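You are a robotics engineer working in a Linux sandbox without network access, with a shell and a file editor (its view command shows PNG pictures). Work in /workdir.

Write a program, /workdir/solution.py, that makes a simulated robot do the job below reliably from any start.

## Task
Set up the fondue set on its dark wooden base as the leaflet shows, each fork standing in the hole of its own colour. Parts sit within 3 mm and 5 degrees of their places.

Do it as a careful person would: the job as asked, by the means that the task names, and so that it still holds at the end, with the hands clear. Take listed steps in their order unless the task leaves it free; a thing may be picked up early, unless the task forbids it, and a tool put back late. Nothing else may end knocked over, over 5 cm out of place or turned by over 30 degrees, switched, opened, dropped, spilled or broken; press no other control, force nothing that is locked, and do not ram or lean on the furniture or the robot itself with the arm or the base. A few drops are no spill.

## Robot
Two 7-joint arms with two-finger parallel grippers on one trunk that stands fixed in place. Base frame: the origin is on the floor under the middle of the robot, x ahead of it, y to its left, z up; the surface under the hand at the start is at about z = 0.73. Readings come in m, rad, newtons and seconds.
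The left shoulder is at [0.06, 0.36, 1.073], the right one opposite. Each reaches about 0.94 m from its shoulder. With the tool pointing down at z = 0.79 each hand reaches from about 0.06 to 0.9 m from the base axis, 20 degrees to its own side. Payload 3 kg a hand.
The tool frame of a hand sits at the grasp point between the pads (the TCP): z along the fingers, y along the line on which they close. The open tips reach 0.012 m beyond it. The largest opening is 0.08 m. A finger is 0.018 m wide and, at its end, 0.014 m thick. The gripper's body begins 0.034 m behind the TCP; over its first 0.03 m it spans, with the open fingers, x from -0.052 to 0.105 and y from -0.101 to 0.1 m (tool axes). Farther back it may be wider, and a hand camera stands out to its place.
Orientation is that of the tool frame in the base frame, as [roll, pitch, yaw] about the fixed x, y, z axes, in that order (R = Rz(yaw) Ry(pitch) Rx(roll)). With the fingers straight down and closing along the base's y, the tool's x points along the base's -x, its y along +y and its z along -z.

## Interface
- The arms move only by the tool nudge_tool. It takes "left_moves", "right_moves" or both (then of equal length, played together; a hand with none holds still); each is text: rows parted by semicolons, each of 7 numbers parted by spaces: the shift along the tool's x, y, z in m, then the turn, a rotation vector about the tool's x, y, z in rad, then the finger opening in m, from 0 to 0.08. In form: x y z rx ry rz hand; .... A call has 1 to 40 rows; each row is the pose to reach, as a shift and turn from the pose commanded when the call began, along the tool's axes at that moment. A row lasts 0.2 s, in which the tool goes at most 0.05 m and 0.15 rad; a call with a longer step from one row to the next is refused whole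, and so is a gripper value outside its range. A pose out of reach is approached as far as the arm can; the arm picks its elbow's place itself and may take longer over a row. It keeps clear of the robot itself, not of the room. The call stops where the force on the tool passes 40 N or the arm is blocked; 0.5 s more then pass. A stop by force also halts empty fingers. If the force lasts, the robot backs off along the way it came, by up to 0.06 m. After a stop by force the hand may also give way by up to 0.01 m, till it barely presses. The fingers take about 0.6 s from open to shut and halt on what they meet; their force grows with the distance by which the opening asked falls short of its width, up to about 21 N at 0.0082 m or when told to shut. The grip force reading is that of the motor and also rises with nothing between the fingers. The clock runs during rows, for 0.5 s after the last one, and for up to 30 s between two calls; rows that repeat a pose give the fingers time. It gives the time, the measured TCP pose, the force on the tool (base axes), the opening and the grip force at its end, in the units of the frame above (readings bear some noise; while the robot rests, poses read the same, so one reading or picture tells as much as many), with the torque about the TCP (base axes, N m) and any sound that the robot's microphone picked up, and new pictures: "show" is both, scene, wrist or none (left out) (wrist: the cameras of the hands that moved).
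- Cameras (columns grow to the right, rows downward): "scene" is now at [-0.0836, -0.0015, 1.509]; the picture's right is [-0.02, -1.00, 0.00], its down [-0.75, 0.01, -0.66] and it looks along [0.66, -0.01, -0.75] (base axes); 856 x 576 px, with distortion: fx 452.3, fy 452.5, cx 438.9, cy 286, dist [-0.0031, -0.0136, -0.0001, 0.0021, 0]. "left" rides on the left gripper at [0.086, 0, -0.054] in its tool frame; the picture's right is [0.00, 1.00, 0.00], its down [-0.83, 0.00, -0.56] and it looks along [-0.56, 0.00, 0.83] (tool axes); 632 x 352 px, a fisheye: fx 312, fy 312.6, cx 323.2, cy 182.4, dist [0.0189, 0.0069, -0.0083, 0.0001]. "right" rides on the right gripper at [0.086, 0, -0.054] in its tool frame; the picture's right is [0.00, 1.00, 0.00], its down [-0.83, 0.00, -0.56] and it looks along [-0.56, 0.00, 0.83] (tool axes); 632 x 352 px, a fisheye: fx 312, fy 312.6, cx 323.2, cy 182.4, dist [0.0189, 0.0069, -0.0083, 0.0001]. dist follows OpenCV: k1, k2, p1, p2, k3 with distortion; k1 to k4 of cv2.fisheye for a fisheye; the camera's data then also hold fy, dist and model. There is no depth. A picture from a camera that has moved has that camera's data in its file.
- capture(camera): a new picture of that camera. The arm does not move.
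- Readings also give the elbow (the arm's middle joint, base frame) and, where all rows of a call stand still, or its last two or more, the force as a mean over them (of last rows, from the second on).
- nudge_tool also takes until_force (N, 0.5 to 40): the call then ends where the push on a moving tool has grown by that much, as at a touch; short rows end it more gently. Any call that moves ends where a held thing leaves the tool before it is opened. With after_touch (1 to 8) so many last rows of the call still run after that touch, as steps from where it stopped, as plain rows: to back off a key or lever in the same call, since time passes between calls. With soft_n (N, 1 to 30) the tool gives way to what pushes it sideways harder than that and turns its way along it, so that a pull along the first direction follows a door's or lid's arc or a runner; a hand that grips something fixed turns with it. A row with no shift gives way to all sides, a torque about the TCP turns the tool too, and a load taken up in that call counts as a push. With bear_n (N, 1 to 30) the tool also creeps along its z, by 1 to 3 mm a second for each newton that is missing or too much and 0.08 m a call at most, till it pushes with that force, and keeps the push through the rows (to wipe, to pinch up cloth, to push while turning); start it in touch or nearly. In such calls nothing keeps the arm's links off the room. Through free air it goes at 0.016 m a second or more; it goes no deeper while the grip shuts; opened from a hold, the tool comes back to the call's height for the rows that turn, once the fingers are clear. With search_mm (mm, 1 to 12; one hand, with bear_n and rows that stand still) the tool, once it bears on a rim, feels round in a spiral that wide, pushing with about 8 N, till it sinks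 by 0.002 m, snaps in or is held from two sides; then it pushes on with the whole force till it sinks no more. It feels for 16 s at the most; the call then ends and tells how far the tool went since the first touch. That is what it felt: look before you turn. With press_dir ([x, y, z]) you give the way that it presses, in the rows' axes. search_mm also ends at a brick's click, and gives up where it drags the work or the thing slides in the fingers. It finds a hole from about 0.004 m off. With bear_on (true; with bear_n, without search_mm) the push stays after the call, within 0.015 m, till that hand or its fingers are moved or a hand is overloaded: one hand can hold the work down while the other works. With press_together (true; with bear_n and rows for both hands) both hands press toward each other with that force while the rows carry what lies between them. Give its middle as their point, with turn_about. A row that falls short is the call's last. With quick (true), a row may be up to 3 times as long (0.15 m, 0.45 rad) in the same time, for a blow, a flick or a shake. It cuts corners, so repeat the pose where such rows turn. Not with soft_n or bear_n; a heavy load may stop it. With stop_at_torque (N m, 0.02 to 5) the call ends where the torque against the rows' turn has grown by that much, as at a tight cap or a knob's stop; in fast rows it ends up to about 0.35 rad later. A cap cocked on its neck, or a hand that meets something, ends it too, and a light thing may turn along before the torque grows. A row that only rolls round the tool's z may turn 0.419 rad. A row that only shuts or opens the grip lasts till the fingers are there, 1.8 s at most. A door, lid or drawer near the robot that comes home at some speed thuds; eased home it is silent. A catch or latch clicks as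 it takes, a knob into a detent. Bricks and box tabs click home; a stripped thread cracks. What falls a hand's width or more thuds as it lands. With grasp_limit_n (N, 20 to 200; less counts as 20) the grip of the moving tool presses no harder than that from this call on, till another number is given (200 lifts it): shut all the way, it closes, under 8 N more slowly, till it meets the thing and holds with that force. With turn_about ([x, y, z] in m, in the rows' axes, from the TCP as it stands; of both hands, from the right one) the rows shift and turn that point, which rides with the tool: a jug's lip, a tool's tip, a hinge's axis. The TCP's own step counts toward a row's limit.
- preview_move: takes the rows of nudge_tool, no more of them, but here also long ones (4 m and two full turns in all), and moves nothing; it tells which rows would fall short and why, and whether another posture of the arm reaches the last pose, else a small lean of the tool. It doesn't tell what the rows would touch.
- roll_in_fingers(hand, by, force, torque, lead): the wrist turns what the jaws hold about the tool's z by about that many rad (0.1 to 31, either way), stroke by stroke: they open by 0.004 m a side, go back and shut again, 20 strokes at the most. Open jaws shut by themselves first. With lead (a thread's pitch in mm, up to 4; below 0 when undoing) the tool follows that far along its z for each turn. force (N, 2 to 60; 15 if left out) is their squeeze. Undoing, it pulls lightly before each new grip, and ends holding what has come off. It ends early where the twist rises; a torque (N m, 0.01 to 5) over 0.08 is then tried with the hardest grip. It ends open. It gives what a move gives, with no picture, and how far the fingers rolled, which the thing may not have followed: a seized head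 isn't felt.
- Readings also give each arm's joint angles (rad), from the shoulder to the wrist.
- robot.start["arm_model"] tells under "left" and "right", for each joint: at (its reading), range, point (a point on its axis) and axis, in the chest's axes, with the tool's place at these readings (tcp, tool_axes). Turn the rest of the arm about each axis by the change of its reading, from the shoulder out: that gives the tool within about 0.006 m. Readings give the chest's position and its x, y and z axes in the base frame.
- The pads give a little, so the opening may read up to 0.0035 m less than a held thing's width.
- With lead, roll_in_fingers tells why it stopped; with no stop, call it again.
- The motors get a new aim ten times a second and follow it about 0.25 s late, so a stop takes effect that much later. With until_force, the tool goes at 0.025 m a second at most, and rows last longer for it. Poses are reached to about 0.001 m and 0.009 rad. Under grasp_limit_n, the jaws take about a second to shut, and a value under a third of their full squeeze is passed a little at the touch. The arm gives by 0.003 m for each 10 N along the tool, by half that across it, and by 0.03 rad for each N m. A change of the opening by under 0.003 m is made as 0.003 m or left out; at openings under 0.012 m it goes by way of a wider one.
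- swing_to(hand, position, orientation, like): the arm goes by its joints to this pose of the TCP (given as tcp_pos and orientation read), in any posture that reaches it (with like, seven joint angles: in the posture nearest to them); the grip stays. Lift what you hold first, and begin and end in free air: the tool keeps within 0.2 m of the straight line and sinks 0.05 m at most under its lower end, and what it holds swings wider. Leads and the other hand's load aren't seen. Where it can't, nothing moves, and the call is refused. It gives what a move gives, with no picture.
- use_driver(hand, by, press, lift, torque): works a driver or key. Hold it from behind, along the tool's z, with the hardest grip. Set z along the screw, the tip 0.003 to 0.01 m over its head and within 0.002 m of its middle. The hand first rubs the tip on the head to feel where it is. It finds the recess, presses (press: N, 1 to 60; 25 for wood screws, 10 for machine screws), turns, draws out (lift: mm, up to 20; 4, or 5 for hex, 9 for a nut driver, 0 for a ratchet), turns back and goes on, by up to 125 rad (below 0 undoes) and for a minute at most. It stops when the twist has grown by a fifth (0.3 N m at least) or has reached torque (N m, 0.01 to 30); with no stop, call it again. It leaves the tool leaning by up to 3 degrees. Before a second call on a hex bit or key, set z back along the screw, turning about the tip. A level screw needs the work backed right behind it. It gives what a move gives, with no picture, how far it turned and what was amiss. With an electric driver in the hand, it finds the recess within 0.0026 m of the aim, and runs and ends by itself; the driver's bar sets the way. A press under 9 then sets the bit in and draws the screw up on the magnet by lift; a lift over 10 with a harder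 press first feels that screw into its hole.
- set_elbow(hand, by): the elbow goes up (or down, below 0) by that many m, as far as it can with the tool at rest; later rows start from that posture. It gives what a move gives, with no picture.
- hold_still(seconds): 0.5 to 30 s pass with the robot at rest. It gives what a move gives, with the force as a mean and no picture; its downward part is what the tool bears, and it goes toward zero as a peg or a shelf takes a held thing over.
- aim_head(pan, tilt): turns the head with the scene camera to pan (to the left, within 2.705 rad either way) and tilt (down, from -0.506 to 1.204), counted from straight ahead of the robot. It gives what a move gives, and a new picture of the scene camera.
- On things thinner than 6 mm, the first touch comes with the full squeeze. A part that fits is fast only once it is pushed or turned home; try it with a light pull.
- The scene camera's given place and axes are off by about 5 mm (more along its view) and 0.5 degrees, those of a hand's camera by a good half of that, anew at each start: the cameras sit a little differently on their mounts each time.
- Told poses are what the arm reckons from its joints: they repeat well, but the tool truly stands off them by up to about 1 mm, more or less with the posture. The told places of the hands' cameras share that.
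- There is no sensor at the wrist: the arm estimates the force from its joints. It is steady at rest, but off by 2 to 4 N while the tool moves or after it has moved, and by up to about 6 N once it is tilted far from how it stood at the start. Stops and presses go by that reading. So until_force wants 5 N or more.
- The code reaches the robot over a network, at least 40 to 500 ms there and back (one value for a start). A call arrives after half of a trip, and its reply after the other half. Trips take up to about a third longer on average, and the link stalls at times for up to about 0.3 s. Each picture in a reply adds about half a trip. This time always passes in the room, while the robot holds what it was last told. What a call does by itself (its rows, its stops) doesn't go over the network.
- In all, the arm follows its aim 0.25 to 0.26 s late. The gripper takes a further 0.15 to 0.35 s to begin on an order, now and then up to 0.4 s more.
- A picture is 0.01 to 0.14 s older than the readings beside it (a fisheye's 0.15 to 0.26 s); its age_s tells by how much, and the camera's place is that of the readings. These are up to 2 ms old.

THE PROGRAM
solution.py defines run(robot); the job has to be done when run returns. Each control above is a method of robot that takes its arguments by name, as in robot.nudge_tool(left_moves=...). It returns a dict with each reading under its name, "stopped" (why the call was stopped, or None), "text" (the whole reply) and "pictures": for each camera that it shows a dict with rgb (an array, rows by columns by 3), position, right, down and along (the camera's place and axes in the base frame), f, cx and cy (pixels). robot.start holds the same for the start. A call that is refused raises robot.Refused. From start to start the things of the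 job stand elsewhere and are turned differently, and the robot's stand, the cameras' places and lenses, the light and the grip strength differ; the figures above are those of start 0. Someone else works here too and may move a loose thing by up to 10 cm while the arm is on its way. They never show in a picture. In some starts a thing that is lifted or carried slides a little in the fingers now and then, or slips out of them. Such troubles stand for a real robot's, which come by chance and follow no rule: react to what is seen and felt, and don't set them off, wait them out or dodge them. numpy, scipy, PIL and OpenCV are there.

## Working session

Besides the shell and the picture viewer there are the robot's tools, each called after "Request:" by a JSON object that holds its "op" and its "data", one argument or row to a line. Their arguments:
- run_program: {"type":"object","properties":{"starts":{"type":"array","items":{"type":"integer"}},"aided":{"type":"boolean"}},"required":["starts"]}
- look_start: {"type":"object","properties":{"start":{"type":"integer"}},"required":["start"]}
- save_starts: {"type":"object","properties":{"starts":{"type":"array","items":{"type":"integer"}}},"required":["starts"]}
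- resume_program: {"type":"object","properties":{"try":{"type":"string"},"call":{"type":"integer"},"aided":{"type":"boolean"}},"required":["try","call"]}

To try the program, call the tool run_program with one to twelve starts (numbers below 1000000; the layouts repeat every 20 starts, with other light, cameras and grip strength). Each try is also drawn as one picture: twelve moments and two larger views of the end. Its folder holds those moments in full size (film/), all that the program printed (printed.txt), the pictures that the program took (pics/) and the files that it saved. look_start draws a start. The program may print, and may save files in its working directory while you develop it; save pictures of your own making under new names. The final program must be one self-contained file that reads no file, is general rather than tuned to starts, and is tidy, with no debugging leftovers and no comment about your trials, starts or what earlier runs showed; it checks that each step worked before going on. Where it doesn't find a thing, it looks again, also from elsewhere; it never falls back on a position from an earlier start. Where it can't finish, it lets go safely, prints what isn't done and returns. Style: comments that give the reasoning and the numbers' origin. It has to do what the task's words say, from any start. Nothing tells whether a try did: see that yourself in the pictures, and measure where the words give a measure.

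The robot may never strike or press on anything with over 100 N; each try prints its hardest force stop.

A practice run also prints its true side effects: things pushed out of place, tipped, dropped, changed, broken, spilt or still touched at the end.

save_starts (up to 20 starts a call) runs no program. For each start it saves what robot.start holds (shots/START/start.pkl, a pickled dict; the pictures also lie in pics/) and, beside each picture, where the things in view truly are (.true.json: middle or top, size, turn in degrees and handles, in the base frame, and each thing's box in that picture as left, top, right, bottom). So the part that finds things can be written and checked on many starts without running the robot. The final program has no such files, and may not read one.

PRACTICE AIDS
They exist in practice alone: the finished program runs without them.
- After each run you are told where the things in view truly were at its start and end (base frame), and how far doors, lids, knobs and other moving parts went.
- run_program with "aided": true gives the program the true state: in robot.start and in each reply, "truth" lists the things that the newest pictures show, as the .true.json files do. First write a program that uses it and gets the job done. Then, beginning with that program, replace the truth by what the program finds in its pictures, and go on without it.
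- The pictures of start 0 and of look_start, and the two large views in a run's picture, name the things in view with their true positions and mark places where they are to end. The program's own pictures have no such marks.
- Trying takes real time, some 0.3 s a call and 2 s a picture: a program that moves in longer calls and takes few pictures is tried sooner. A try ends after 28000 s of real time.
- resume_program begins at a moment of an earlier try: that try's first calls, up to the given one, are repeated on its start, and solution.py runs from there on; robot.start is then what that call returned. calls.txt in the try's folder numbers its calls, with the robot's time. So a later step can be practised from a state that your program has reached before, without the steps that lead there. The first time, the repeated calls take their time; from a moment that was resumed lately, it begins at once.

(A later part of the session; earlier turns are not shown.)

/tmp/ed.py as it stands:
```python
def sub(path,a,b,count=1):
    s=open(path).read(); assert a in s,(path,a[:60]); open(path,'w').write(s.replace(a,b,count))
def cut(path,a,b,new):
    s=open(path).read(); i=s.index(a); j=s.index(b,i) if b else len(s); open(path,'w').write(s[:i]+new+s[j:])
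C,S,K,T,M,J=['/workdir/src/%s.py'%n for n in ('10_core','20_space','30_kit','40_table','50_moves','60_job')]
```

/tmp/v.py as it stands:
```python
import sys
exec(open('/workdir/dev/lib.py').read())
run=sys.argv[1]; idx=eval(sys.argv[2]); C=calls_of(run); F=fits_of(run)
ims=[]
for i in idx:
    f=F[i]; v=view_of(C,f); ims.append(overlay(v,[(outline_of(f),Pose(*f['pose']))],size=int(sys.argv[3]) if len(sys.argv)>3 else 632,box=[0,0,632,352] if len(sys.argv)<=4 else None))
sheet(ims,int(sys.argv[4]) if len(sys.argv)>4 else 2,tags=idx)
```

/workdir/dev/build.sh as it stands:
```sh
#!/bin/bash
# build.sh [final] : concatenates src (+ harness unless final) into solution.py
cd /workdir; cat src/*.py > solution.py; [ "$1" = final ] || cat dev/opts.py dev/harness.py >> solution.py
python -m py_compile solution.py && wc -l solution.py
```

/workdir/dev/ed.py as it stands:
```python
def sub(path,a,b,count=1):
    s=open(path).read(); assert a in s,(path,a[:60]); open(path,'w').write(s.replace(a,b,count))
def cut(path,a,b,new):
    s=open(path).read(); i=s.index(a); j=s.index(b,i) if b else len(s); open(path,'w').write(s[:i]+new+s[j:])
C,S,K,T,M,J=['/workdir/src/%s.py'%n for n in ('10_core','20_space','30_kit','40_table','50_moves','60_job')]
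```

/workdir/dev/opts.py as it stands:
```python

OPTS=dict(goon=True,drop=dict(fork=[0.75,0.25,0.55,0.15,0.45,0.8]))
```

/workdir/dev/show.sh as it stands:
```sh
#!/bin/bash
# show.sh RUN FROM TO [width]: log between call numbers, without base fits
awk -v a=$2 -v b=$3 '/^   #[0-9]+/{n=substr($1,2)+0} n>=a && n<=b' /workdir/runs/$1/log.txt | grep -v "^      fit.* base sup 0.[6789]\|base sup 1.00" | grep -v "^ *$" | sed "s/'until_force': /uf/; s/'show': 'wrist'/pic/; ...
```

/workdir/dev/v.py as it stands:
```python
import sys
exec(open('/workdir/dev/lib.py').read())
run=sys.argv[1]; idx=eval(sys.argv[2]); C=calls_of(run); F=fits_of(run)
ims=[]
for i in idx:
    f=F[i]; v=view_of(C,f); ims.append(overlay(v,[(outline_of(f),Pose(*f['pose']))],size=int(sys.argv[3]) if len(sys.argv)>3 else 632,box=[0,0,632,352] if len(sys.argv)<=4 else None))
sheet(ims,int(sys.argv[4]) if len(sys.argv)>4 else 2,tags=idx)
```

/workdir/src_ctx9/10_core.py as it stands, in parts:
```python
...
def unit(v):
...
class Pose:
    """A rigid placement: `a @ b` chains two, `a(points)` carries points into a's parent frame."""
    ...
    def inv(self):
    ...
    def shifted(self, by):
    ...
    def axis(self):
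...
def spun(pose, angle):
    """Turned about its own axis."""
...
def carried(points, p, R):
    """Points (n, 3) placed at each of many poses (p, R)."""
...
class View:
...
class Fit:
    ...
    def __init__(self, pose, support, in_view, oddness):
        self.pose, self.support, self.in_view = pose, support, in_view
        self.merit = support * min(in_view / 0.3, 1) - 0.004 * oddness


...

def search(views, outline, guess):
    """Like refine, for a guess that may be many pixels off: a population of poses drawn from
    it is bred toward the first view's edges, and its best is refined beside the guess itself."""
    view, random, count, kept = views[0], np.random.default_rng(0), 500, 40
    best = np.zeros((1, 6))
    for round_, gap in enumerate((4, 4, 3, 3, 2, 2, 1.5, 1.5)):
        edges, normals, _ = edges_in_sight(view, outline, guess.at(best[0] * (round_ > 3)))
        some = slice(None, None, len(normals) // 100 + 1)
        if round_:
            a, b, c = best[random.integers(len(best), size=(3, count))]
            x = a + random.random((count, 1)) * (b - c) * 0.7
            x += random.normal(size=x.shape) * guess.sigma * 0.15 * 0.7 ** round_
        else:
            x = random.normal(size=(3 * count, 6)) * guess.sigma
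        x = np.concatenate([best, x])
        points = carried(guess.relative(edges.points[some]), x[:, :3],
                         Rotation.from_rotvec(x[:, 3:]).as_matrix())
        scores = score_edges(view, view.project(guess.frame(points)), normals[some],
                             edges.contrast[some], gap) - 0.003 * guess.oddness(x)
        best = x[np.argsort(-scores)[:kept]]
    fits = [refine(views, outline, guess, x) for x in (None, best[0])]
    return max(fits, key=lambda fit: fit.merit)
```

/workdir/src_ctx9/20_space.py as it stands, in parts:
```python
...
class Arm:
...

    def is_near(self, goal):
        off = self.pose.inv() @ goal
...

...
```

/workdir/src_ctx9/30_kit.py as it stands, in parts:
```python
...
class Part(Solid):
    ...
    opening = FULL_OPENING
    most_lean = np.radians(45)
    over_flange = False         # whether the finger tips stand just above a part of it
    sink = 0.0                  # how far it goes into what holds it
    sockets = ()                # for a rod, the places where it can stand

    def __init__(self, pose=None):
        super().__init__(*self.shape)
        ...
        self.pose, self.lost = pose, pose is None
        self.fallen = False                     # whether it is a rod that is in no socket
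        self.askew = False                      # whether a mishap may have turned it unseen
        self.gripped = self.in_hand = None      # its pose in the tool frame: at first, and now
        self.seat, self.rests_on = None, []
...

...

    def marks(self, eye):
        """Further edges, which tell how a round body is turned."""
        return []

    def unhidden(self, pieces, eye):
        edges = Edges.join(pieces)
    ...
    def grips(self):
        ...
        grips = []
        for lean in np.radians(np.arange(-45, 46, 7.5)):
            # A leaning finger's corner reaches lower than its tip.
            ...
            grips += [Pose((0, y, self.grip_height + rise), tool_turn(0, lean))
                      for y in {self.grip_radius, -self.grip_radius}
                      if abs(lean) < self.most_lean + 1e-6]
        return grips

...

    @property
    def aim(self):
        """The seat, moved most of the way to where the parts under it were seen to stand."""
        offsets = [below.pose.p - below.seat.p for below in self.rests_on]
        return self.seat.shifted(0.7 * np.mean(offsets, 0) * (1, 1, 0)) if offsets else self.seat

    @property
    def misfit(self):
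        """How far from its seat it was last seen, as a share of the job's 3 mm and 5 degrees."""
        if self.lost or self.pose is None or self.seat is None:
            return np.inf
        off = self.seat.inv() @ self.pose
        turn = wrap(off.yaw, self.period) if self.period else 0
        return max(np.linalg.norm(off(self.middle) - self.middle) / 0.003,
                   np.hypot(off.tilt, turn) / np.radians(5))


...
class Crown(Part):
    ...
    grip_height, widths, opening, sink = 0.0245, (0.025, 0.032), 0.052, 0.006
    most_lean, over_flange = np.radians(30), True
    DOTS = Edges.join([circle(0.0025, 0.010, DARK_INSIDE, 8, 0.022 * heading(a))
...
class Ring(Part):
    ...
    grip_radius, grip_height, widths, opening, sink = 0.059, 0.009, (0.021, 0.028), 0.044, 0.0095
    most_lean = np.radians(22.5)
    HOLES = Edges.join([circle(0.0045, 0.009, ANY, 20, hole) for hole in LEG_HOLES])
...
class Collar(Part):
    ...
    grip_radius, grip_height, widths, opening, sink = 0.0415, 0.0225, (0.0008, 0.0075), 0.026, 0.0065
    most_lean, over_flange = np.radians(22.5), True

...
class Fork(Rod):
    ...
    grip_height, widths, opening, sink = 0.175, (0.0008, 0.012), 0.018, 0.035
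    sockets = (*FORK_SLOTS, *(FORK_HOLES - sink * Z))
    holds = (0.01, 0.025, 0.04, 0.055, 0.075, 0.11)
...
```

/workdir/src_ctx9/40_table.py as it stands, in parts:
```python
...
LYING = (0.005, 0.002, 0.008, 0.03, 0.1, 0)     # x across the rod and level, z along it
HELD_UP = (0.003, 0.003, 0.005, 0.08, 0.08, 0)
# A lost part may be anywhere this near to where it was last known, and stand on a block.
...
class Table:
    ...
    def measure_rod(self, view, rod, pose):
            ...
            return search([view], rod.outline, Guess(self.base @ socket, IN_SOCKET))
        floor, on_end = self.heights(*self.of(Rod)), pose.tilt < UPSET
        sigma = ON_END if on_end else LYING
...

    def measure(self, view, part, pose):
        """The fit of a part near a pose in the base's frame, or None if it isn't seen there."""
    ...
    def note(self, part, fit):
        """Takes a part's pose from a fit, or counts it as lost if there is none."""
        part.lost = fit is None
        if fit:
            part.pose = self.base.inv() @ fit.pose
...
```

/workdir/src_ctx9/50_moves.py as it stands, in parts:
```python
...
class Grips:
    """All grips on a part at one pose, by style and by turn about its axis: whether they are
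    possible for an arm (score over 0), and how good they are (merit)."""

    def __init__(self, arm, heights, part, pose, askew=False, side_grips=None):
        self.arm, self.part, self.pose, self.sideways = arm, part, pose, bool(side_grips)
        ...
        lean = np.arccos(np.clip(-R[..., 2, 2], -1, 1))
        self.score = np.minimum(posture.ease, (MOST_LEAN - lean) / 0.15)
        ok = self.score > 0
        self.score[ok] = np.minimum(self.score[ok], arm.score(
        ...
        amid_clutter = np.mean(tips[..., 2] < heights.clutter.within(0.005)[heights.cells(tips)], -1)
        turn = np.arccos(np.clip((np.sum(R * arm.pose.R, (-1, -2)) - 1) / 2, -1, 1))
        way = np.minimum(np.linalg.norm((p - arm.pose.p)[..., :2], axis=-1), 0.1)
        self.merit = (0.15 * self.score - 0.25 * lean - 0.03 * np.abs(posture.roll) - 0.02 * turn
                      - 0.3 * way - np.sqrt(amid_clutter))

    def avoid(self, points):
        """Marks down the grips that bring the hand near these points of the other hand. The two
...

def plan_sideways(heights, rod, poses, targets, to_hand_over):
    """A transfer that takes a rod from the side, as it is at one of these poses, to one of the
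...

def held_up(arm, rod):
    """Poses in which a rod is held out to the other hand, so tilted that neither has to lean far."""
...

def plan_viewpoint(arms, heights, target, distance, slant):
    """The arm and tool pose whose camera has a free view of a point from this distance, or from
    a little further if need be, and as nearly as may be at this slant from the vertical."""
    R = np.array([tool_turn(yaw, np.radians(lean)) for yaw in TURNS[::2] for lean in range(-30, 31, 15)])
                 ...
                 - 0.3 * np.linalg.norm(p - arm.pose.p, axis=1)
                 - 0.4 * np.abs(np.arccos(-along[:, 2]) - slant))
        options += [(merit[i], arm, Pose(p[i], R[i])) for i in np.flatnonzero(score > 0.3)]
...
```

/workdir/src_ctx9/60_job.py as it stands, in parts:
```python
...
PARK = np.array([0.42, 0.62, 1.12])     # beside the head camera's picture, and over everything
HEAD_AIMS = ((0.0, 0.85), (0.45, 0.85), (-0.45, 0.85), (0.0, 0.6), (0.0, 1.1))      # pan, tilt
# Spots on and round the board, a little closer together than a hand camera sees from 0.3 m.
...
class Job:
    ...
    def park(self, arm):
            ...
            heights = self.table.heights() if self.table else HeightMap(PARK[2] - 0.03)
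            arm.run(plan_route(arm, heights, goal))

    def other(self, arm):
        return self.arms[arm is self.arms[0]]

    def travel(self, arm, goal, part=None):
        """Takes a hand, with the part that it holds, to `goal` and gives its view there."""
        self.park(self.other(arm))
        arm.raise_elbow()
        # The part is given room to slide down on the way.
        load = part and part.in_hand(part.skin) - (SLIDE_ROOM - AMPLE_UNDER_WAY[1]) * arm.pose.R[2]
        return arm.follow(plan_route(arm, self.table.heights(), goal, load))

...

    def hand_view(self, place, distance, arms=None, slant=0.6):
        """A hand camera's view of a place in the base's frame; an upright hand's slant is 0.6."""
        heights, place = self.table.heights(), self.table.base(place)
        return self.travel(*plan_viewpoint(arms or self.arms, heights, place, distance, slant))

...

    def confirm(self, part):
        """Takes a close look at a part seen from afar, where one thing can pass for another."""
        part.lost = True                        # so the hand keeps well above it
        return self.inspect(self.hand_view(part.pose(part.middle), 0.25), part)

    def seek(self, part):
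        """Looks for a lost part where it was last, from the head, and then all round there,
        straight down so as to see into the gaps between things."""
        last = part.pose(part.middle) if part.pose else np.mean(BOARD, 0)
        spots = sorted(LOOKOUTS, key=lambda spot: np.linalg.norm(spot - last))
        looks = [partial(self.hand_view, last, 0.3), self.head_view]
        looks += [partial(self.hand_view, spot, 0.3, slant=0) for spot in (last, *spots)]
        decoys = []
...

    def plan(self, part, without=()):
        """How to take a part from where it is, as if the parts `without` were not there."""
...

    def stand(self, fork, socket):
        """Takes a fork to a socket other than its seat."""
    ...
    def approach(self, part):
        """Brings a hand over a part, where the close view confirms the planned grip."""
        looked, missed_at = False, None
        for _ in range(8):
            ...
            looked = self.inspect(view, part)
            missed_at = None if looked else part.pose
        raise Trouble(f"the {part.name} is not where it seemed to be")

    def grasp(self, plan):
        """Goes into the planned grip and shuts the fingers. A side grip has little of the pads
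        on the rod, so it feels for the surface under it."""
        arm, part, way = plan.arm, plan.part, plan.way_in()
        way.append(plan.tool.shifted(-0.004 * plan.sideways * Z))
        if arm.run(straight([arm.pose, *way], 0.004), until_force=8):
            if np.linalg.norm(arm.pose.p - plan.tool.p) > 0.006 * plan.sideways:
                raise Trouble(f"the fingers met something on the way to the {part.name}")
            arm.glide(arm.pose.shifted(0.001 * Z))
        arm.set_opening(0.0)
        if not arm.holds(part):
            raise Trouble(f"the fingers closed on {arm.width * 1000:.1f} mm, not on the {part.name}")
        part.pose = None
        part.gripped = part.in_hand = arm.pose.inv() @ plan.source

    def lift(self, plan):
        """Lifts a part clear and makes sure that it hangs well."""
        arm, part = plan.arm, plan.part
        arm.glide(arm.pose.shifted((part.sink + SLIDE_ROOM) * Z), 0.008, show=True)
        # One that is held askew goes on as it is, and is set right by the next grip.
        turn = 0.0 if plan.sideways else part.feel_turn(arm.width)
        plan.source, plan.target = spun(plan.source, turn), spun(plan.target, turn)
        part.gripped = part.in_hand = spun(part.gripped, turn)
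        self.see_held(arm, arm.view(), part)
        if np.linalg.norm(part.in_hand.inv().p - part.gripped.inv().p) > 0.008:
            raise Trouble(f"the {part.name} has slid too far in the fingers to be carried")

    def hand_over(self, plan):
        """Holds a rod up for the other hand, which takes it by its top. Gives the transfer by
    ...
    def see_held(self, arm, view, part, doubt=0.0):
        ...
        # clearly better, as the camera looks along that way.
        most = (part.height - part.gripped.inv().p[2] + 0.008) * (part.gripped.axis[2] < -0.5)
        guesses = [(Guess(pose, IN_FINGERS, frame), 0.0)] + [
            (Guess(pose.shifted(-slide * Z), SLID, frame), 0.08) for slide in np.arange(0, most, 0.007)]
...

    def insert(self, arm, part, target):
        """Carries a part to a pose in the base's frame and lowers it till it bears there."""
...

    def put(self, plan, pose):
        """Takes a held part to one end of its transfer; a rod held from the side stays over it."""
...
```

```bash
cd /workdir; awk '/^   #[0-9]+/{n=substr($1,2)+0} n>=244 && n<=309 && /base sup/{print n,$1,$4,$6,$8,$9,$10,$11,$12,$13,$14,$15,$16,$17,$18,$19,$20}' runs/019_start116/log.txt | cut -c1-110; python dev/v.py 019_start116 "[210,216,224,226,260,266]" 632
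```

```text
244 fit[202] 0.82 0.26 [776.9 -50.6 738.8] d [-0.2 0. 0. ] tilt 0.0 yaw 89.9 
245 fit[204] 0.87 0.26 [776.6 -50.3 738.7] d [-0.4 0.2 -0. ] tilt 0.0 yaw 89.9 
247 fit[206] 0.90 0.26 [776.7 -50.4 739.1] d [ 0.1 -0. 0.3] tilt 0.0 yaw 89.9 
248 fit[208] 0.88 0.27 [776.5 -50.5 739.1] d [-0.2 -0.1 0. ] tilt 0.0 yaw 90.0 
249 fit[210] 0.89 0.26 [776.5 -50.3 739.1] d [0. 0.1 0. ] tilt 0.0 yaw 90.0 
250 fit[212] 0.89 0.27 [776.5 -50.4 739.1] d [ 0. -0.1 0. ] tilt 0.0 yaw 90.0
251 fit[214] 0.91 0.27 [776.6 -50.4 739.2] d [0.1 0.1 0.1] tilt 0.0 yaw 90.0  
253 fit[216] 0.93 0.27 [776.6 -50.3 739.2] d [0. 0.1 0. ] tilt 0.0 yaw 90.0 
254 fit[218] 0.87 0.26 [776.5 -50.4 739.3] d [-0.1 -0.1 0.1] tilt 0.0 yaw 90.0  
255 fit[220] 0.89 0.26 [776.1 -50.5 739.2] d [-0.4 -0.1 -0.1] tilt 0.0 yaw 90.1  
256 fit[222] 0.90 0.25 [776.3 -50.5 739.1] d [ 0.2 0. -0.1] tilt 0.0 yaw 90.1 
261 fit[224] 0.90 0.25 [776.3 -50.4 739.1] d [ 0.1 0.1 -0.1] tilt 0.0 yaw 90.1 
262 fit[226] 0.90 0.25 [776.6 -50.5 739. ] d [ 0.3 -0.1 -0.1] tilt 0.0 yaw 90.0
263 fit[228] 0.92 0.24 [776.7 -50.2 738.9] d [ 0.1 0.3 -0.1] tilt 0.0 yaw 90.0 
265 fit[230] 0.90 0.24 [777. -50.4 738.9] d [ 0.2 -0.2 0. ] tilt 0.0 yaw 90.0
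266 fit[232] 0.88 0.24 [776.8 -50.1 738.7] d [-0.2 0.3 -0.3] tilt 0.0 yaw 90.0  
267 fit[234] 0.88 0.25 [776.6 -50.3 738.9] d [-0.3 -0.2 0.2] tilt 0.0 yaw 90.0  
269 fit[236] 0.91 0.25 [776.8 -50.4 739. ] d [ 0.2 -0.1 0.1] tilt 0.0 yaw 90.0
270 fit[238] 0.90 0.23 [776.7 -50.3 739.1] d [-0.1 0.1 0.1] tilt 0.0 yaw 90.0  
271 fit[240] 0.85 0.22 [776.6 -50.3 739. ] d [-0.1 -0. -0.1] tilt 0.0 yaw 89.9 
272 fit[242] 0.89 0.22 [776.9 -50.2 739. ] d [ 0.2 0.1 -0. ] tilt 0.0 yaw
273 fit[244] 0.86 0.23 [776.7 -50.5 739.1] d [-0.1 -0.3 0.1] tilt 0.0 yaw 89.9  
280 fit[245] 0.81 0.28 [776.6 -50.5 739.1] d [-0.2 -0. 0. ] tilt 0.0 yaw 90.0 
281 fit[248] 0.96 0.68 [775.7 -49.6 739.5] d [-0.8 1. 0.4] tilt 0.0 yaw 90.1  
281 fit[250] 0.96 0.66 [775.7 -49.6 739.5] d [-0.1 0. 0.1] tilt 0.0 yaw 90.1  
297 fit[260] 0.85 0.24 [776.2 -50.5 739.6] d [ 0.5 -0.9 0.1] tilt 0.0 yaw 90.1 
298 fit[262] 0.86 0.24 [776.2 -50.3 739.5] d [ 0. 0.2 -0.1] tilt 0.0 yaw 90.1 
299 fit[264] 0.87 0.25 [776.1 -50.5 739.4] d [-0.1 -0.1 -0.1] tilt 0.0 yaw 90.1  
300 fit[266] 0.82 0.26 [776.3 -50.4 739.4] d [ 0.2 0.1 -0.1] tilt 0.0 yaw 90.1 
301 fit[268] 0.86 0.25 [776.3 -50.4 739.4] d [ 0. -0. 0.] tilt 0.0 yaw 90.1 
303 fit[270] 0.89 0.26 [776.5 -50.6 739.3] d [ 0.2 -0.1 -0.1] tilt 0.0 yaw 90.0 
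304 fit[272] 0.88 0.28 [776.7 -50.3 739.4] d [0.2 0.3 0. ] tilt 0.0 yaw 90.0 
305 fit[274] 0.92 0.25 [776.5 -50.8 739.4] d [-0.2 -0.5 0.1] tilt 0.0 yaw 90.0  
306 fit[276] 0.83 0.23 [776.4 -50.3 739.5] d [-0.2 0.5 0. ] tilt 0.0 yaw 90.1 
```

View /tmp/a.png

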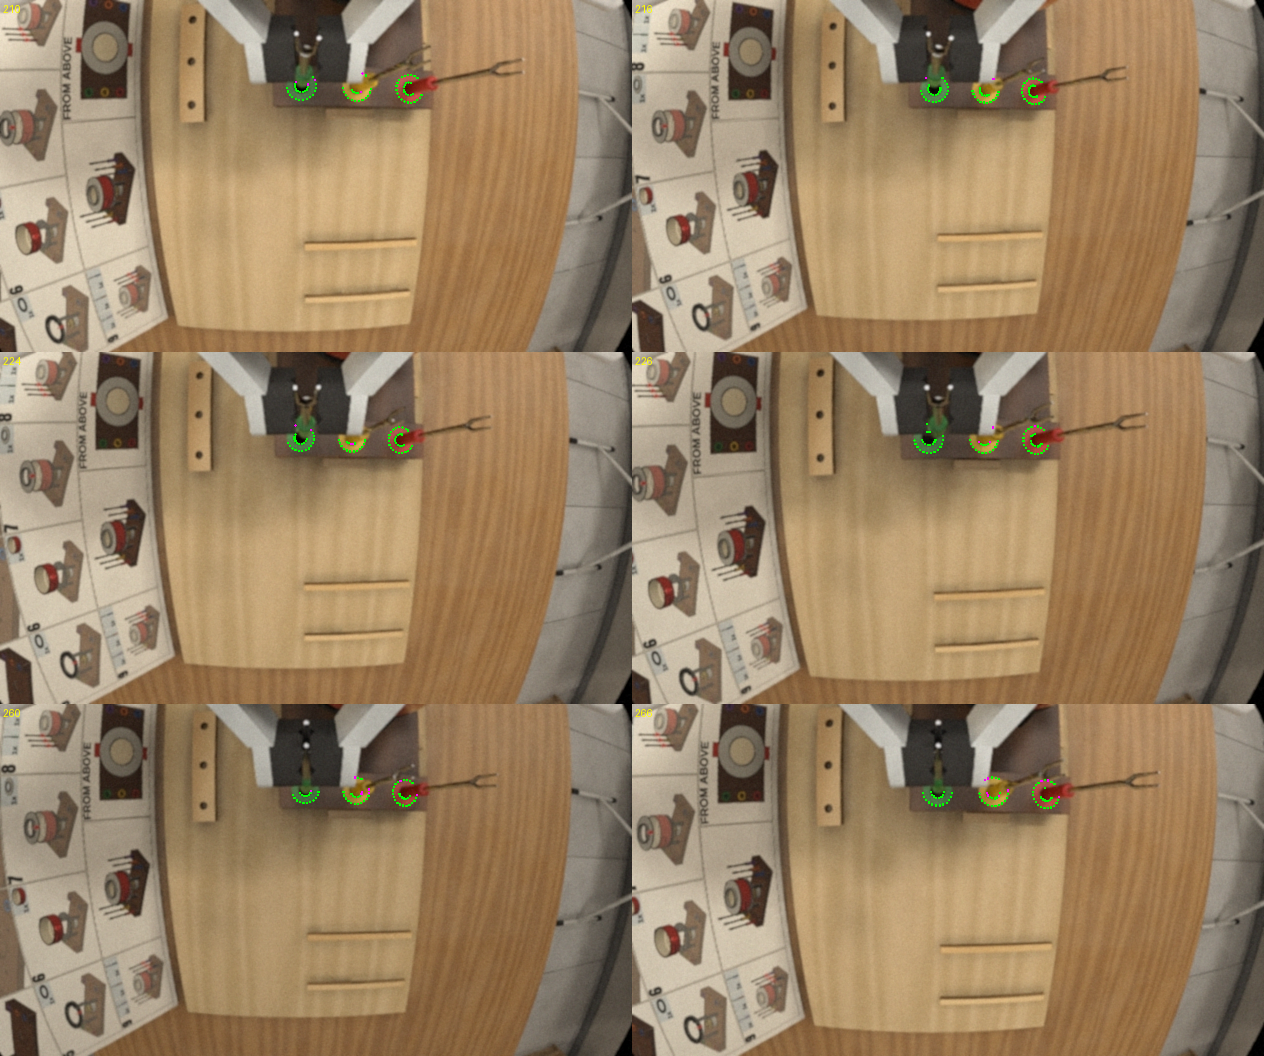

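```bash
cd /workdir; dev/show.sh 019_start116 244 279 200 | grep -v "base sup" | sed 's/ best [^m]*marks/ marks/; s/ e[0-9]*\/-*[0-9]*//' | cut -c1-170 | head -64
```

```text
 #244 t842 L rows 6 {uf8, pic} -> p [ 727. -178.4 981.2] F [-2.3 2.8 1.3] w 7.2 
 fit[201] fork sup 0.68 view 1.00 p [ 725.3 -177.1 793.4] d [-0. -0. -0.] tilt 0.4 yaw 128.6 kept tcp [ -0.9 0.7 188.5] marks 0.77/32 | vs truth [ -1. 0.8 -12.6] tilt 2.0
 #245 t844 L rows 4 {uf8, pic} -> p [ 728.1 -179.2 975.5] F [-2.7 2.8 1.2] w 7.2 
 fit[203] fork sup 0.61 view 1.00 p [ 726.3 -177.7 787.4] d [-0. -0. -0.] tilt 0.4 yaw 128.6 kept tcp [ -0.9 0.7 188.5] marks 0.83/32 | vs truth [ -1. 0.3 -13.6] tilt 2.0
 #246 t848 L rows 32 {uf6} -> p [ 728.7 -178.4 958.4] F [-2.8 2.2 0.8] w 7.2 TOUCH 
 #247 t851 L rows 8 {pic} -> p [ 728.4 -178.6 988.5] F [-1. 3.7 -0.9] w 7.2 
 fit[205] fork sup 0.76 view 0.96 p [ 726. -179.2 814.2] d [-0.9 -2.1 0. ] tilt 1.2 yaw 128.6 held tcp [ -1.8 1.2 174.7] marks 0.93/32 | vs truth [-0.8 0.5 0.1] tilt 2.0 
 #248 t854 L rows 10 {uf8, pic} -> p [ 726.7 -180. 967.2] F [-3. 3.1 0.8] w 7.2 
 fit[207] fork sup 0.65 view 0.96 p [ 726.8 -178. 793.2] d [-0. -0. -0.] tilt 0.2 yaw 129.0 kept tcp [ -1.8 1.2 174.7] marks 0.90/32 | vs truth [-0.6 0.1 0.2] tilt 3.0 ya
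 #249 t856 L rows 4 {uf8, pic} -> p [ 726.6 -179.9 962.7] F [-1.6 3.8 0.7] w 7.2 
 fit[209] fork sup 0.61 view 0.96 p [ 726.8 -177.9 788.5] d [ 0. -0. -0.] tilt 0.2 yaw 129.1 kept tcp [ -1.8 1.2 174.7] marks 0.83/32 | vs truth [-0.6 0.2 0.5] tilt 3.0 y
 #250 t858 L rows 4 {uf8, pic} -> p [ 726.6 -179.3 961.9] F [-1.2 3.3 1.1] w 7.2 
 fit[211] fork sup 0.64 view 1.00 p [ 728. -176.7 787.8] d [1.2 0.2 0. ] tilt 0.6 yaw 129.1 held tcp [ -1.7 1.1 174.7] marks 0.72/32 | vs truth [-0.1 0.1 0.8] tilt 3.0 ya
 #251 t861 L rows 5 {uf8, pic} -> p [ 725. -180.2 961.9] F [-1.6 2.9 1.5] w 7.2 
 fit[213] fork sup 0.69 view 1.00 p [ 726.6 -177.6 787.8] d [-0. -0. -0.] tilt 0.6 yaw 129.1 kept tcp [ -1.7 1.1 174.7] marks 0.81/32 | vs truth [-0.5 0.2 0.8] tilt 3.0 y
 #252 t864 L rows 32 {uf6} -> p [ 725.1 -179.9 958.3] F [-1.7 2.9 2.7] w 7.2 TOUCH 
 #253 t866 L rows 8 {pic} -> p [ 725. -179.4 988. ] F [-0.9 4.4 -1.4] w 7.2 
 fit[215] fork sup 0.75 view 1.00 p [ 726.4 -174.7 814.5] d [-0.3 2.2 -0.1] tilt 1.0 yaw 129.1 held tcp [ -1.4 1. 174.2] marks 0.84/32 | vs truth [-0.4 0.7 1.5] tilt 3.0 
 #254 t869 L rows 10 {uf8, pic} -> p [ 726.9 -178.7 967.3] F [-2.8 4.3 1.3] w 7.2 
 fit[217] fork sup 0.69 view 1.00 p [ 726.5 -177.1 793.6] d [0. 0. 0.] tilt 0.1 yaw 129.1 kept tcp [ -1.4 1. 174.2] marks 0.81/32 | vs truth [-0.5 1. 0.6] tilt 2.0 yaw 16
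 #255 t871 L rows 4 {uf8, pic} -> p [ 726.9 -179.8 962.2] F [-1.2 3.6 2.2] w 7.2 
 fit[219] fork sup 0.67 view 1.00 p [ 726.2 -178.2 788.6] d [-0. 0. 0.] tilt 0.1 yaw 129.0 kept tcp [ -1.4 1. 174.2] marks 0.85/32 | vs truth [-0.9 0.9 1.6] tilt 2.0 yaw 
 #256 t874 L rows 4 {uf8, pic} -> p [ 726.7 -179. 961.3] F [-0.2 4.6 0.3] w 7.2 
 fit[221] fork sup 0.58 view 1.00 p [ 726.4 -177.5 787.8] d [-0. 0. 0.] tilt 0.1 yaw 129.0 kept tcp [ -1.4 1. 174.2] marks 0.86/32 | vs truth [-0.6 0.7 0.8] tilt 2.0 yaw 
 #257 t876 L rows 32 {uf6} -> p [ 726.8 -179.3 958.7] F [-0.5 3.7 1.6] w 7.2 TOUCH 
 #258 t893 L rows 5 {'bear_n': 10, 'search_mm': 4} -> p [ 727.9 -178.9 957.6] F [-3.9 3.6 6.1] w 7.2 clock: 893.2 | left_tcp_pos: [0.7279, -0.1789, 0.9576] | left_orienta
 #259 t894 L rows 1 {} -> p [ 727.9 -178.9 957.6] F [-3.6 2.7 3.4] w 7.2 
 #260 t896 L rows 8 {pic} -> p [ 728.3 -178.5 984.4] F [-1.4 4.5 1. ] w 7.2 
INSERT fork
 #261 t898 L rows 3 {pic} -> p [ 729.4 -179.8 987.7] F [-0.9 2.5 -0.7] w 7.2 
 fit[223] fork sup 0.60 view 1.00 p [ 727.3 -179.2 815. ] d [-1.1 -1.8 -0. ] tilt 1.0 yaw 129.0 held tcp [ 0.2 1.5 173.5] marks 0.73/32 | vs truth [-1.1 -1. 1. ] tilt 2.0
 #262 t901 L rows 10 {uf8, pic} -> p [ 729.5 -177.9 965.4] F [-2.1 3.6 2.2] w 7.2 
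 fit[225] fork sup 0.64 view 1.00 p [ 734.6 -174.2 792.4] d [4.1 2.9 0.1] tilt 1.9 yaw 128.5 held tcp [ -0.9 1.1 173.5] marks 0.74/32 | vs truth [-0.3 0.6 0.4] tilt 3.0 y
 #263 t904 L rows 6 {uf8, pic} -> p [ 729.2 -178.9 961.1] F [-2. 2.9 0.6] w 7.2 
 fit[227] fork sup 0.67 view 1.00 p [ 729.6 -177.7 788. ] d [-1.2 -0.1 0. ] tilt 0.3 yaw 128.6 held tcp [ 0.1 0.1 173.5] marks 0.78/32 | vs truth [-0.6 -0.2 1. ] tilt 2.0
 #264 t906 L rows 32 {uf6} -> p [ 729.8 -178.9 957.7] F [-2.2 3.9 1.4] w 7.2 TOUCH 
 #265 t909 L rows 8 {pic} -> p [ 729.5 -179.2 987.4] F [-3.1 3.8 -1.2] w 7.2 
 fit[229] fork sup 0.65 view 1.00 p [ 729.8 -177.9 814.2] d [-0. 0. 0.] tilt 0.3 yaw 128.6 kept tcp [ 0.1 0.1 174. ] marks 0.84/32 | vs truth [-0.4 -0.4 0.2] tilt 2.0 yaw
 #266 t912 L rows 10 {uf8, pic} -> p [ 729.6 -178.7 966.8] F [-1.9 1.1 1.9] w 7.2 
 fit[231] fork sup 0.74 view 1.00 p [ 729.8 -177.6 793.5] d [ 0. -0. -0.] tilt 0.3 yaw 128.6 kept tcp [ 0.1 0.1 174. ] marks 0.88/32 | vs truth [-1.3 -0.1 0.5] tilt 2.0 y
 #267 t915 L rows 5 {uf8, pic} -> p [ 729.5 -178.7 960.3] F [-2. 2.4 0.7] w 7.2 
 fit[233] fork sup 0.74 view 1.00 p [ 729.5 -177.5 787. ] d [ 0. -0. -0.] tilt 0.3 yaw 128.6 kept tcp [ 0.1 0.1 174. ] marks 0.92/32 | vs truth [-1.6 0. 1. ] tilt 2.0 yaw
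 #268 t918 L rows 31 {uf6} -> p [ 730.4 -178.4 957.8] F [-2.4 3. 0. ] w 7.2 TOUCH 
 #269 t920 L rows 8 {pic} -> p [ 730.5 -178.3 987.7] F [-2.4 3.7 -1.2] w 7.2 
 fit[235] fork sup 0.71 view 1.00 p [ 730.8 -175.7 814.1] d [0.3 1.5 0.1] tilt 1.1 yaw 128.6 held tcp [ 0.8 -0.5 174.1] marks 0.97/32 | vs truth [-0.5 -0.5 0.1] tilt 2.0 
 #270 t923 L rows 10 {uf8, pic} -> p [ 729.4 -176.6 966.7] F [-2.9 3.6 0.9] w 7.2 
 fit[237] fork sup 0.64 view 1.00 p [ 728.2 -177. 793.3] d [-0. 0. -0.] tilt 0.3 yaw 129.0 kept tcp [ 0.8 -0.5 174.1] marks 1.00/32 | vs truth [-1.4 -0.2 0.3] tilt 1.0 ya
 #271 t925 L rows 4 {uf8, pic} -> p [ 731.7 -177.3 961.1] F [-2.7 4.4 1.2] w 7.2 
 fit[239] fork sup 0.64 view 1.00 p [ 730.6 -177.7 787.5] d [-0. 0. 0.] tilt 0.3 yaw 129.1 kept tcp [ 0.8 -0.5 174.1] marks 0.99/32 | vs truth [-0.9 0.1 0.5] tilt 1.0 yaw
 #272 t928 L rows 5 {uf8, pic} -> p [ 730.2 -176.4 961.3] F [-2.4 3.3 0.2] w 7.2 
 fit[241] fork sup 0.70 view 1.00 p [ 729.4 -176.7 787.9] d [-0. 0. 0.] tilt 0.3 yaw 129.0 kept tcp [ 0.8 -0.5 174.1] marks 0.97/32 | vs truth [-1.1 0.2 -0.1] tilt 1.0 ya
 #273 t930 L rows 4 {uf8, pic} -> p [ 731.4 -177.2 961.1] F [-2. 3.7 1.4] w 7.2 
 fit[243] fork sup 0.70 view 1.00 p [ 730.4 -177.8 787.5] d [-0. -0. -0.] tilt 0.3 yaw 129.0 kept tcp [ 0.8 -0.5 174.1] marks 0.95/32 | vs truth [-1.2 0.1 0.5] tilt 1.0 y
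 #274 t933 L rows 32 {uf6} -> p [ 730.7 -176.5 957.8] F [-2.5 2.2 1.8] w 7.2 TOUCH 
 #275 t950 L rows 5 {'bear_n': 10, 'search_mm': 4} -> p [ 731.8 -176.6 956.9] F [-2.5 3.8 9.2] w 7.2 clock: 949.9 | left_tcp_pos: [0.7318, -0.1766, 0.9569] | left_orienta
 #276 t951 L rows 1 {} -> p [ 731.9 -176.8 956.9] F [-2.2 3.6 6.5] w 7.2 
 #277 t953 L rows 8 {pic} -> p [ 731.5 -177. 983.4] F [-0.8 3.7 1.5] w 7.2 
 #278 t956 L rows 40 {uf6} -> p [ 731.6 -176.8 957. ] F [-3.3 4.1 1.1] w 7.2 TOUCH 
 #279 t957 L rows 3 {} -> p [ 731.6 -176.9 957. ] F [-3.2 4.2 1.1] w 18.0 
```

```bash
cd /workdir; cat > /tmp/e1.py <<'E'
exec(open('/workdir/dev/ed.py').read())
# ---- core: the population is scored on all views
cut(C,'def search(views, outline, guess):',None,'''def search(views, outline, guess):
    """Like refine, for a guess that may be many pixels off: a population of poses drawn from
    it is bred toward the pictures' edges, and its best is refined beside the guess itself."""
    random, count, kept = np.random.default_rng(0), 500, 40
    best = np.zeros((1, 6))
    for round_, gap in enumerate((4, 4, 3, 3, 2, 2, 1.5, 1.5)):
        if round_:
            a, b, c = best[random.integers(len(best), size=(3, count))]
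            x = a + random.random((count, 1)) * (b - c) * 0.7
            x += random.normal(size=x.shape) * guess.sigma * 0.15 * 0.7 ** round_
        else:
            x = random.normal(size=(3 * count, 6)) * guess.sigma
        x = np.concatenate([best, x])
        turns, scores = Rotation.from_rotvec(x[:, 3:]).as_matrix(), -0.003 * guess.oddness(x)
        for view in views:
            edges, normals, _ = edges_in_sight(view, outline, guess.at(best[0] * (round_ > 3)))
            some = slice(None, None, len(normals) // 100 + 1)
            points = guess.frame(carried(guess.relative(edges.points[some]), x[:, :3], turns))
            scores += score_edges(view, view.project(points), normals[some], edges.contrast[some], gap)
        best = x[np.argsort(-scores)[:kept]]
    fits = [refine(views, outline, guess, x) for x in (None, best[0])]
    return max(fits, key=lambda fit: fit.merit)
''')
# ---- arm: posture
sub(S,'''    def is_near(self, goal):''','''    @property
    def twisted(self):
        """Passing over the shoulder can leave its two rolls half a turn from where they belong,
        and so against their limits."""
        return abs(self.reply[self.side + "_joint angles"][2]) > np.pi / 2

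    def straighten(self, like):
        """Takes up the posture nearest to these joint angles, if the elbow has strayed."""
        reckoned = Posture(self, self.pose.p, self.pose.R).elbow
        if self.twisted or np.linalg.norm(reckoned - self.reply[self.side + "_elbow"]) > 0.05:
            with suppress(self.robot.Refused):
                self.take_readings(self.robot.swing_to(
                    hand=self.side, position=list(self.reply[self.side + "_tcp_pos"]),
                    orientation=list(self.reply[self.side + "_orientation"]), like=like))

    def is_near(self, goal):''')
sub(J,'''HEAD_AIMS =''','''PARK_JOINTS = [-0.6, -0.4, 0.0, 2.3, 0.0, 1.0, 0.0]     # facing there, with no roll in the arm
HEAD_AIMS =''')
sub(J,'''            arm.run(plan_route(arm, heights, goal))

''','''            arm.run(plan_route(arm, heights, goal))
            arm.straighten(PARK_JOINTS)

''')
sub(J,'''        self.park(self.other(arm))
        arm.raise_elbow()
''','''        self.park(self.other(arm))
        if arm.twisted and not part:
            self.park(arm)
        arm.raise_elbow()
''')
# ---- kit: leans, head_shows, located
sub(K,"    most_lean = np.radians(45)\n","    leans = (-45, 45)           # the hand's least and greatest lean on it, in degrees\n")
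sub(K,'''        for lean in np.radians(np.arange(-45, 46, 7.5)):''','''        for lean in np.radians(np.arange(self.leans[0], self.leans[1] + 1, 7.5)):''')
sub(K,'''                      for y in {self.grip_radius, -self.grip_radius}
                      if abs(lean) < self.most_lean + 1e-6]''','''                      for y in {self.grip_radius, -self.grip_radius}]''')
sub(K,"most_lean, over_flange = np.radians(30), True","leans, over_flange = (-30, 30), True")
sub(K,"most_lean, over_flange = np.radians(22.5), True","leans, over_flange = (-22.5, 22.5), True")
sub(K,"most_lean = np.radians(22.5)","leans = (-22.5, 22.5)",2)
sub(K,'''    sockets = (*FORK_SLOTS,''','''    leans = (-30, 22.5)         # beyond these its lower end is behind the pads, or out of the picture
    sockets = (*FORK_SLOTS,''')
sub(K,'''        self.fallen = False                     # whether it is a rod that is in no socket
''','''        self.fallen = False                     # whether it is a rod that is in no socket
        self.located = False                    # whether such a rod has been seen from two sides
''')
sub(K,'''    sockets = ()                # for a rod, the places where it can stand
''','''    sockets = ()                # for a rod, the places where it can stand
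    top_shows = True            # whether a picture tells how high it is between the pads
''')
sub(K,'''    def marks(self, eye):
        """Its steel: the shaft and, where its turn is known and the pads leave them free, the
        branches."""
        if self.askew or self.pose is None and abs(self.gripped.R[1, 1]) > 0.5:
''','''    @property
    def top_shows(self):
        """The branches serve where its turn is known and the pads don't lie flat on them."""
        return not self.askew and (self.pose is not None or abs(self.gripped.R[1, 1]) < 0.5)

    def marks(self, eye):
        """Its steel: the shaft and the branches."""
        if not self.top_shows:
''')
# ---- table: two views for fallen rods
sub(T,'''HELD_UP = (''','''LOCATED = (0.002, 0.002, 0.002, 0.01, 0.01, 0)
# What one picture leaves open of a rod's pose, with z along the line of sight and x across the rod.
ONE_SIDED = (0.0015, 0.003, 0.015, 0.2, 0.02, 0.02)
HELD_UP = (''')
cut(T,'''        floor, on_end = self.heights(*self.of(Rod)), pose.tilt < UPSET''','''    def measure(self, view''','''        pose, on_end = self.base @ pose, pose.tilt < UPSET
        if rod.located and not rod.lost:
            return fit_rod(view, rod, pose, LOCATED)
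        rested = resting(self.heights(*self.of(Rod)), rod, pose(rod.barrel_middle),
                         Z if on_end else pose.axis, view.pose.p)
        return fit_rod(view, rod, rested, ON_END if on_end else LYING)

    def locate(self, rod, first, second):
        """Fits a fallen rod to the view in which it was last measured and to one more at once."""
        views, pose = [view.behind(self.screens(rod)) for view in (first, second)], self.base @ rod.pose
        sight = unit(pose(rod.barrel_middle) - first.pose.p)
        across = unit(np.cross(pose.axis, sight))
        frame = Pose(pose(rod.barrel_middle), np.column_stack([across, np.cross(sight, across), sight]))
        fit = search(views, rod.outline, Guess(pose, ONE_SIDED, frame))
        rod.located = self.note(rod, fit if rod.shows(views[0], fit) else None)

''')
sub(T,'''        part.lost = fit is None
''','''        part.located &= not part.lost
        part.lost = fit is None
''')
# ---- moves
sub(M,"askew=False, side_grips=None):","askew=False, side_grips=None, at_hand=False):")
sub(M,'''    possible for an arm (score over 0), and how good they are (merit)."""''','''    possible for an arm (score over 0), and how good they are (merit). With `at_hand`, only those
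    count that are right under the hand as it stands."""''')
sub(M,'''        self.score = np.minimum(posture.ease, (MOST_LEAN - lean) / 0.15)
''','''        turn = np.arccos(np.clip((np.sum(R * arm.pose.R, (-1, -2)) - 1) / 2, -1, 1))
        way = np.minimum(np.linalg.norm((p - arm.pose.p)[..., :2], axis=-1), 0.1)
        self.score = np.minimum(posture.ease, (MOST_LEAN - lean) / 0.15)
        if at_hand:
            self.score[(way > 0.02) | (turn > 0.2)] = -1
''')
sub(M,'''        turn = np.arccos(np.clip((np.sum(R * arm.pose.R, (-1, -2)) - 1) / 2, -1, 1))
        way = np.minimum(np.linalg.norm((p - arm.pose.p)[..., :2], axis=-1), 0.1)
        self.merit''','''        self.merit''')
cut(M,'def plan_sideways(','def held_up(','''def plan_sideways(heights, rod, poses, targets, to_hand_over, at_hand):
    """A transfer that takes a rod from the side, as it is at one of these poses, to one of the
    targets, which are listed for each arm."""
    grips = partial(Grips, heights=heights, part=rod, side_grips=rod.side_grips(to_hand_over))
    plan = best_transfer(pair for arm in targets for pair in itertools.product(
        [grips(arm, pose=pose, at_hand=at_hand) for pose in poses],
        [grips(arm, pose=pose) for pose in targets[arm]]))
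    plan.to_hand_over = to_hand_over
    return plan


''')
sub(M,'def plan_viewpoint(arms, heights, target, distance, slant):','def plan_viewpoint(arms, heights, target, distance, slant, facing):')
sub(M,'''a little further if need be, and as nearly as may be at this slant from the vertical."""''','''a little further if need be, and as nearly as may be at this slant from the vertical and
    toward `facing`."""''')
sub(M,'''                 - 0.4 * np.abs(np.arccos(-along[:, 2]) - slant))''','''                 - 0.4 * np.abs(np.arccos(-along[:, 2]) - slant) + np.minimum(along @ facing, 0.4))''')
# ---- job
sub(J,'arms=None, slant=0.6):','arms=None, slant=0.6, facing=0 * Z):')
sub(J,'heights, place, distance, slant))','heights, place, distance, slant, facing))')
cut(J,'    def confirm(self, part):','    def seek(','''    def confirm(self, part):
        """Takes a close look at a part seen from afar, where one thing can pass for another. One
        picture tells a thin thing's distance poorly, so a fallen rod is seen from both sides."""
        part.lost = True                        # so the hand keeps well above it
        across = unit(np.cross(Z, (self.table.base @ part.pose).axis)) * part.fallen
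        first = self.hand_view(part.pose(part.middle), 0.25, facing=across)
        if self.inspect(first, part) and part.fallen:
            second = self.hand_view(part.pose(part.middle), 0.25, [first.arm], facing=-across)
            self.table.locate(part, first, second)
        return not part.lost

''')
cut(J,'    def plan(self, part, without=()):','    def stand(','''    def plan(self, part, without=(), over=None):
        """How to take a part from where it is: as if the parts `without` were not there, or with
        the arm that is `over` it."""
        heights, poses = self.table.heights(part, *without), part.readings(self.table.base @ part.pose)
        arms, at_hand = [over] if over else self.arms, bool(over)
        plans = [self.plan_onward([Grips(arm, heights, part, pose, part.askew, at_hand=at_hand)
                                   for arm in arms for pose in poses], heights)]
        if part.fallen and part.pose.tilt > UPSET:
            # Its turn about its axis doesn't matter to a side grip, so two readings will do.
            meetings = {arm: held_up(arm, part) for arm in arms}
            plans.append(plan_sideways(heights, part, poses[:2], meetings, True, at_hand))
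            # Where it lies too awkwardly to be handed over, it is first laid in the open.
            places = max(plan.score for plan in plans) < LEAST_SCORE and self.table.open_places(part)
            if places:
                targets = dict.fromkeys(arms, places)
                plans.append(plan_sideways(heights, part, poses[:1], targets, False, at_hand))
        return max(plans, key=lambda plan: plan.merit)

''')
cut(J,'        looked, missed_at = False, None','    def grasp(','''        missed_at = None
        for _ in range(6):
            if part.fallen and not part.located and not part.lost:
                self.confirm(part)
            if part.lost:
                self.seek(part)
            plan = self.plan(part)
            if plan.score < LEAST_SCORE and self.make_room(part):
                continue
            if plan.score <= 0:
                part.lost = True
                raise Trouble(f"no grip on the {part.name} has room and reach")
            arm = plan.arm
            if isinstance(part, Collar) and arm is not self.base_seen_by:
                # In the hand it will hide the base, so this arm measures that beforehand.
                self.refit_base(self.hand_view(0.1 * Z, 0.3, [arm]))
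            arm.set_opening(part.opening)
            view = self.travel(arm, plan.way_in()[0])
            # Found again just where this view had missed it, it has not moved: the view is at fault.
            if missed_at and np.linalg.norm(missed_at(part.middle) - part.pose(part.middle)) < 0.003:
                return plan
            seen = self.inspect(view, part, anywhere=not part.fallen)
            missed_at = None if seen else part.pose
            # Each look shifts things a little, so a grip at hand need not be the very best.
            if seen and part.located == part.fallen:
                nearby = self.plan(part, over=arm)
                if nearby.score > 0.8 * min(plan.score, 0.4):
                    return nearby
        raise Trouble(f"the {part.name} is not where it seemed to be")

''')
cut(J,'''        # One that is held askew goes on as it is''','''        self.see_held(arm, arm.view(), part)
        if np''','')
sub(J,'''        most = (part.height - part.gripped.inv().p[2] + 0.008) * (part.gripped.axis[2] < -0.5)
''','''        can_tell = part.top_shows and part.gripped.axis[2] < -0.5
        most = (part.height - part.gripped.inv().p[2] + 0.008) * can_tell
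''')
cut(J,'    def insert(self','    def put(','''    def lower(self, arm, part, target, hover):
        """Lowers a held part from over its place till it bears; tells whether it went in."""
        bottom = hover.shifted(-(part.sink + 0.012) * Z)
        if not arm.run(straight([arm.pose, hover.shifted(-0.0015 * Z), bottom], 0.0015), until_force=6):
            arm.glide(hover.shifted(0.01 * Z), 0.005)
            raise Trouble(f"nothing is there to bear the {part.name}")
        return self.gap(arm, part, target) < part.sink / 2

    def insert(self, arm, part, target):
        """Carries a part to a pose in the base's frame and sets it in there."""
        over = (self.table.base @ target).shifted((part.sink + SLIDE_ROOM) * Z)
        self.travel(arm, over @ part.in_hand.inv(), part)
        # What the camera can't tell well is a swing away from it, of up to 2 degrees. So a part that
        # stays on the rim is tried along the line of sight, in steps that the chamfers will bridge.
        steps = np.arange(0.002, 0.003 + 0.035 * part.grip_height, 0.002)
        for offsets in ([0], [0, *np.outer(steps, (1, -1)).flat]):
            hover = self.line_up(arm, part, target)
            sight = unit(hover.R @ (part.in_hand.p - CAMERA_MOUNT.p) * (1, 1, 0))
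            for offset in offsets:
                start = hover.shifted(offset * sight)
                if offset:
                    arm.run(straight([arm.pose, arm.pose.shifted(0.005 * Z), start], 0.003))
                if self.lower(arm, part, target, start):
                    arm.glide(arm.pose.shifted(0.001 * Z))      # eases the push before letting go
                    # One that is held askew is set right by the next grip.
                    part.pose = spun(target, part.feel_turn(arm.width))
                    return
            self.back_off(arm, part, target)
        raise Trouble(f"the {part.name} does not go in")

''')
E
python /tmp/e1.py; printf '\nOPTS={}\n' > dev/opts.py; dev/build.sh; cat dev/t_plan.py; cat dev/t_lying.py | head -40
```

```text
2394 solution.py
exec(open('/workdir/dev/lib.py').read())
def world(n):
    B=true_base(n); T=Table(B,B@upright([-.2,.327,-.009],np.pi))
    for t in true_things(n):
        k=NAMES.get(t['name'])
        if k and k.circles:
            R=rot(np.radians(t['yaw'])*Z)
            if t['tilt']>3: R=rot(B.R[:,0]*np.radians(t['tilt'])*(-1 if B.inv()(t['centre'])[1]>0.1 else 1))@R
            T.parts.append(type(k)(B.inv()@Pose(np.array(t['centre'])-R[:,2]*k.height/2,R)))
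    T.parts+=[Leg(Pose(p)) for p in LEG_SLOTS]+[Fork(Pose(p)) for p in FORK_SLOTS]
    return T
def job_of(n):
    job=Job(FakeRobot(start_of(n))); T=job.table=world(n); job.steps=[]
    for k,z in ((Cup,.0097),(Crown,.0395),(Leg,0),(Ring,.0894),(Pot,.093),(Collar,.1645)):
        for p,h in zip(T.of(k),LEG_HOLES[::-1]): p.seat=Pose(z*Z if z else h-.008*Z); job.steps.append(p)
    F=T.of(Fork)
    for f,h in (((4,2),(1,1),(5,0),(0,5),(3,4),(2,3)) if n!=4 else ((5,0),(1,1),(4,2),(2,3),(3,4),(0,5))): F[f].seat=Pose(FORK_HOLES[h]-.035*Z); job.steps.append(F[f])
    return job
if __name__=='__main__':
  for n in eval(sys.argv[1]):
    job=job_of(n); T=job.table; out=[]; t0=time.time()
    for part in job.steps:
        for again in range(3):
            pl=job.plan(part)
            if pl.score<=0: out.append(part.name+' NONE'); part.pose=part.seat; break
            part.pose=T.base.inv()@pl.target; done=np.linalg.norm(part.pose.p-part.seat.p)<.001
            out.append('%s%s%s%.1f'%(part.name[:2],'' if done else '*',pl.arm.side[0].upper(),pl.score))
            if done: break
    print(n,' '.join(out),'%.0fs'%(time.time()-t0),flush=True)
import sys; args=sys.argv[1:]; __name__='x'
exec(open('/workdir/dev/t_plan.py').read())
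rng=np.random.default_rng(int(args[0])); count={}
for trial in range(int(args[1])):
    n=int(rng.integers(20)); job=job_of(n); T=job.table; k=8+int(rng.integers(6))
    for p in job.steps[:k]: p.pose=p.seat
    f=job.steps[k]; floor=T.heights(*T.of((Fork,Ring,Pot,Collar)))
    others=KDTree(np.concatenate([(T.base@p.pose)(p.surface) for p in T.standing(f)]))
    while True:
        a,b=f.pose.p,f.seat.p; t=rng.random(); foot=a+t*(b-a)+rng.normal(size=3)*.03; way=heading(rng.random()*6.283)
        place=T.base(foot*(1,1,0)+.03*way+.005*Z); pose=resting(floor,f,place,way,place+Z*.4+.001*X)
        if others.query(pose(f.surface))[0].min()>.001 and pose.tilt>.5: break
    f.pose=T.base.inv()@pose; f.fallen=f.askew=True; t0=time.time(); pl=job.plan(f)
    kind='none' if pl.score<=0 else 'hand' if pl.to_hand_over else 'lay' if pl.sideways else 'direct'
    if kind=='none':
        near=sorted((q for q in T.of(Fork) if q is not f),key=lambda q:np.linalg.norm(q.pose.p-f.pose.p))[:3]
        if job.plan(f,near).score>.3: kind='room'
    count[kind]=count.get(kind,0)+1
    if kind!='hand' or pl.score<.3: print(n,k,kind,'%.2f'%pl.score,mm(f.pose.p,0),mm(f.pose(f.height*Z),0),'z %.0f'%(1e3*(pl.source.inv()@pl.tool).p[2]),'%.0fs'%(time.time()-t0),flush=True)
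print(count)
```

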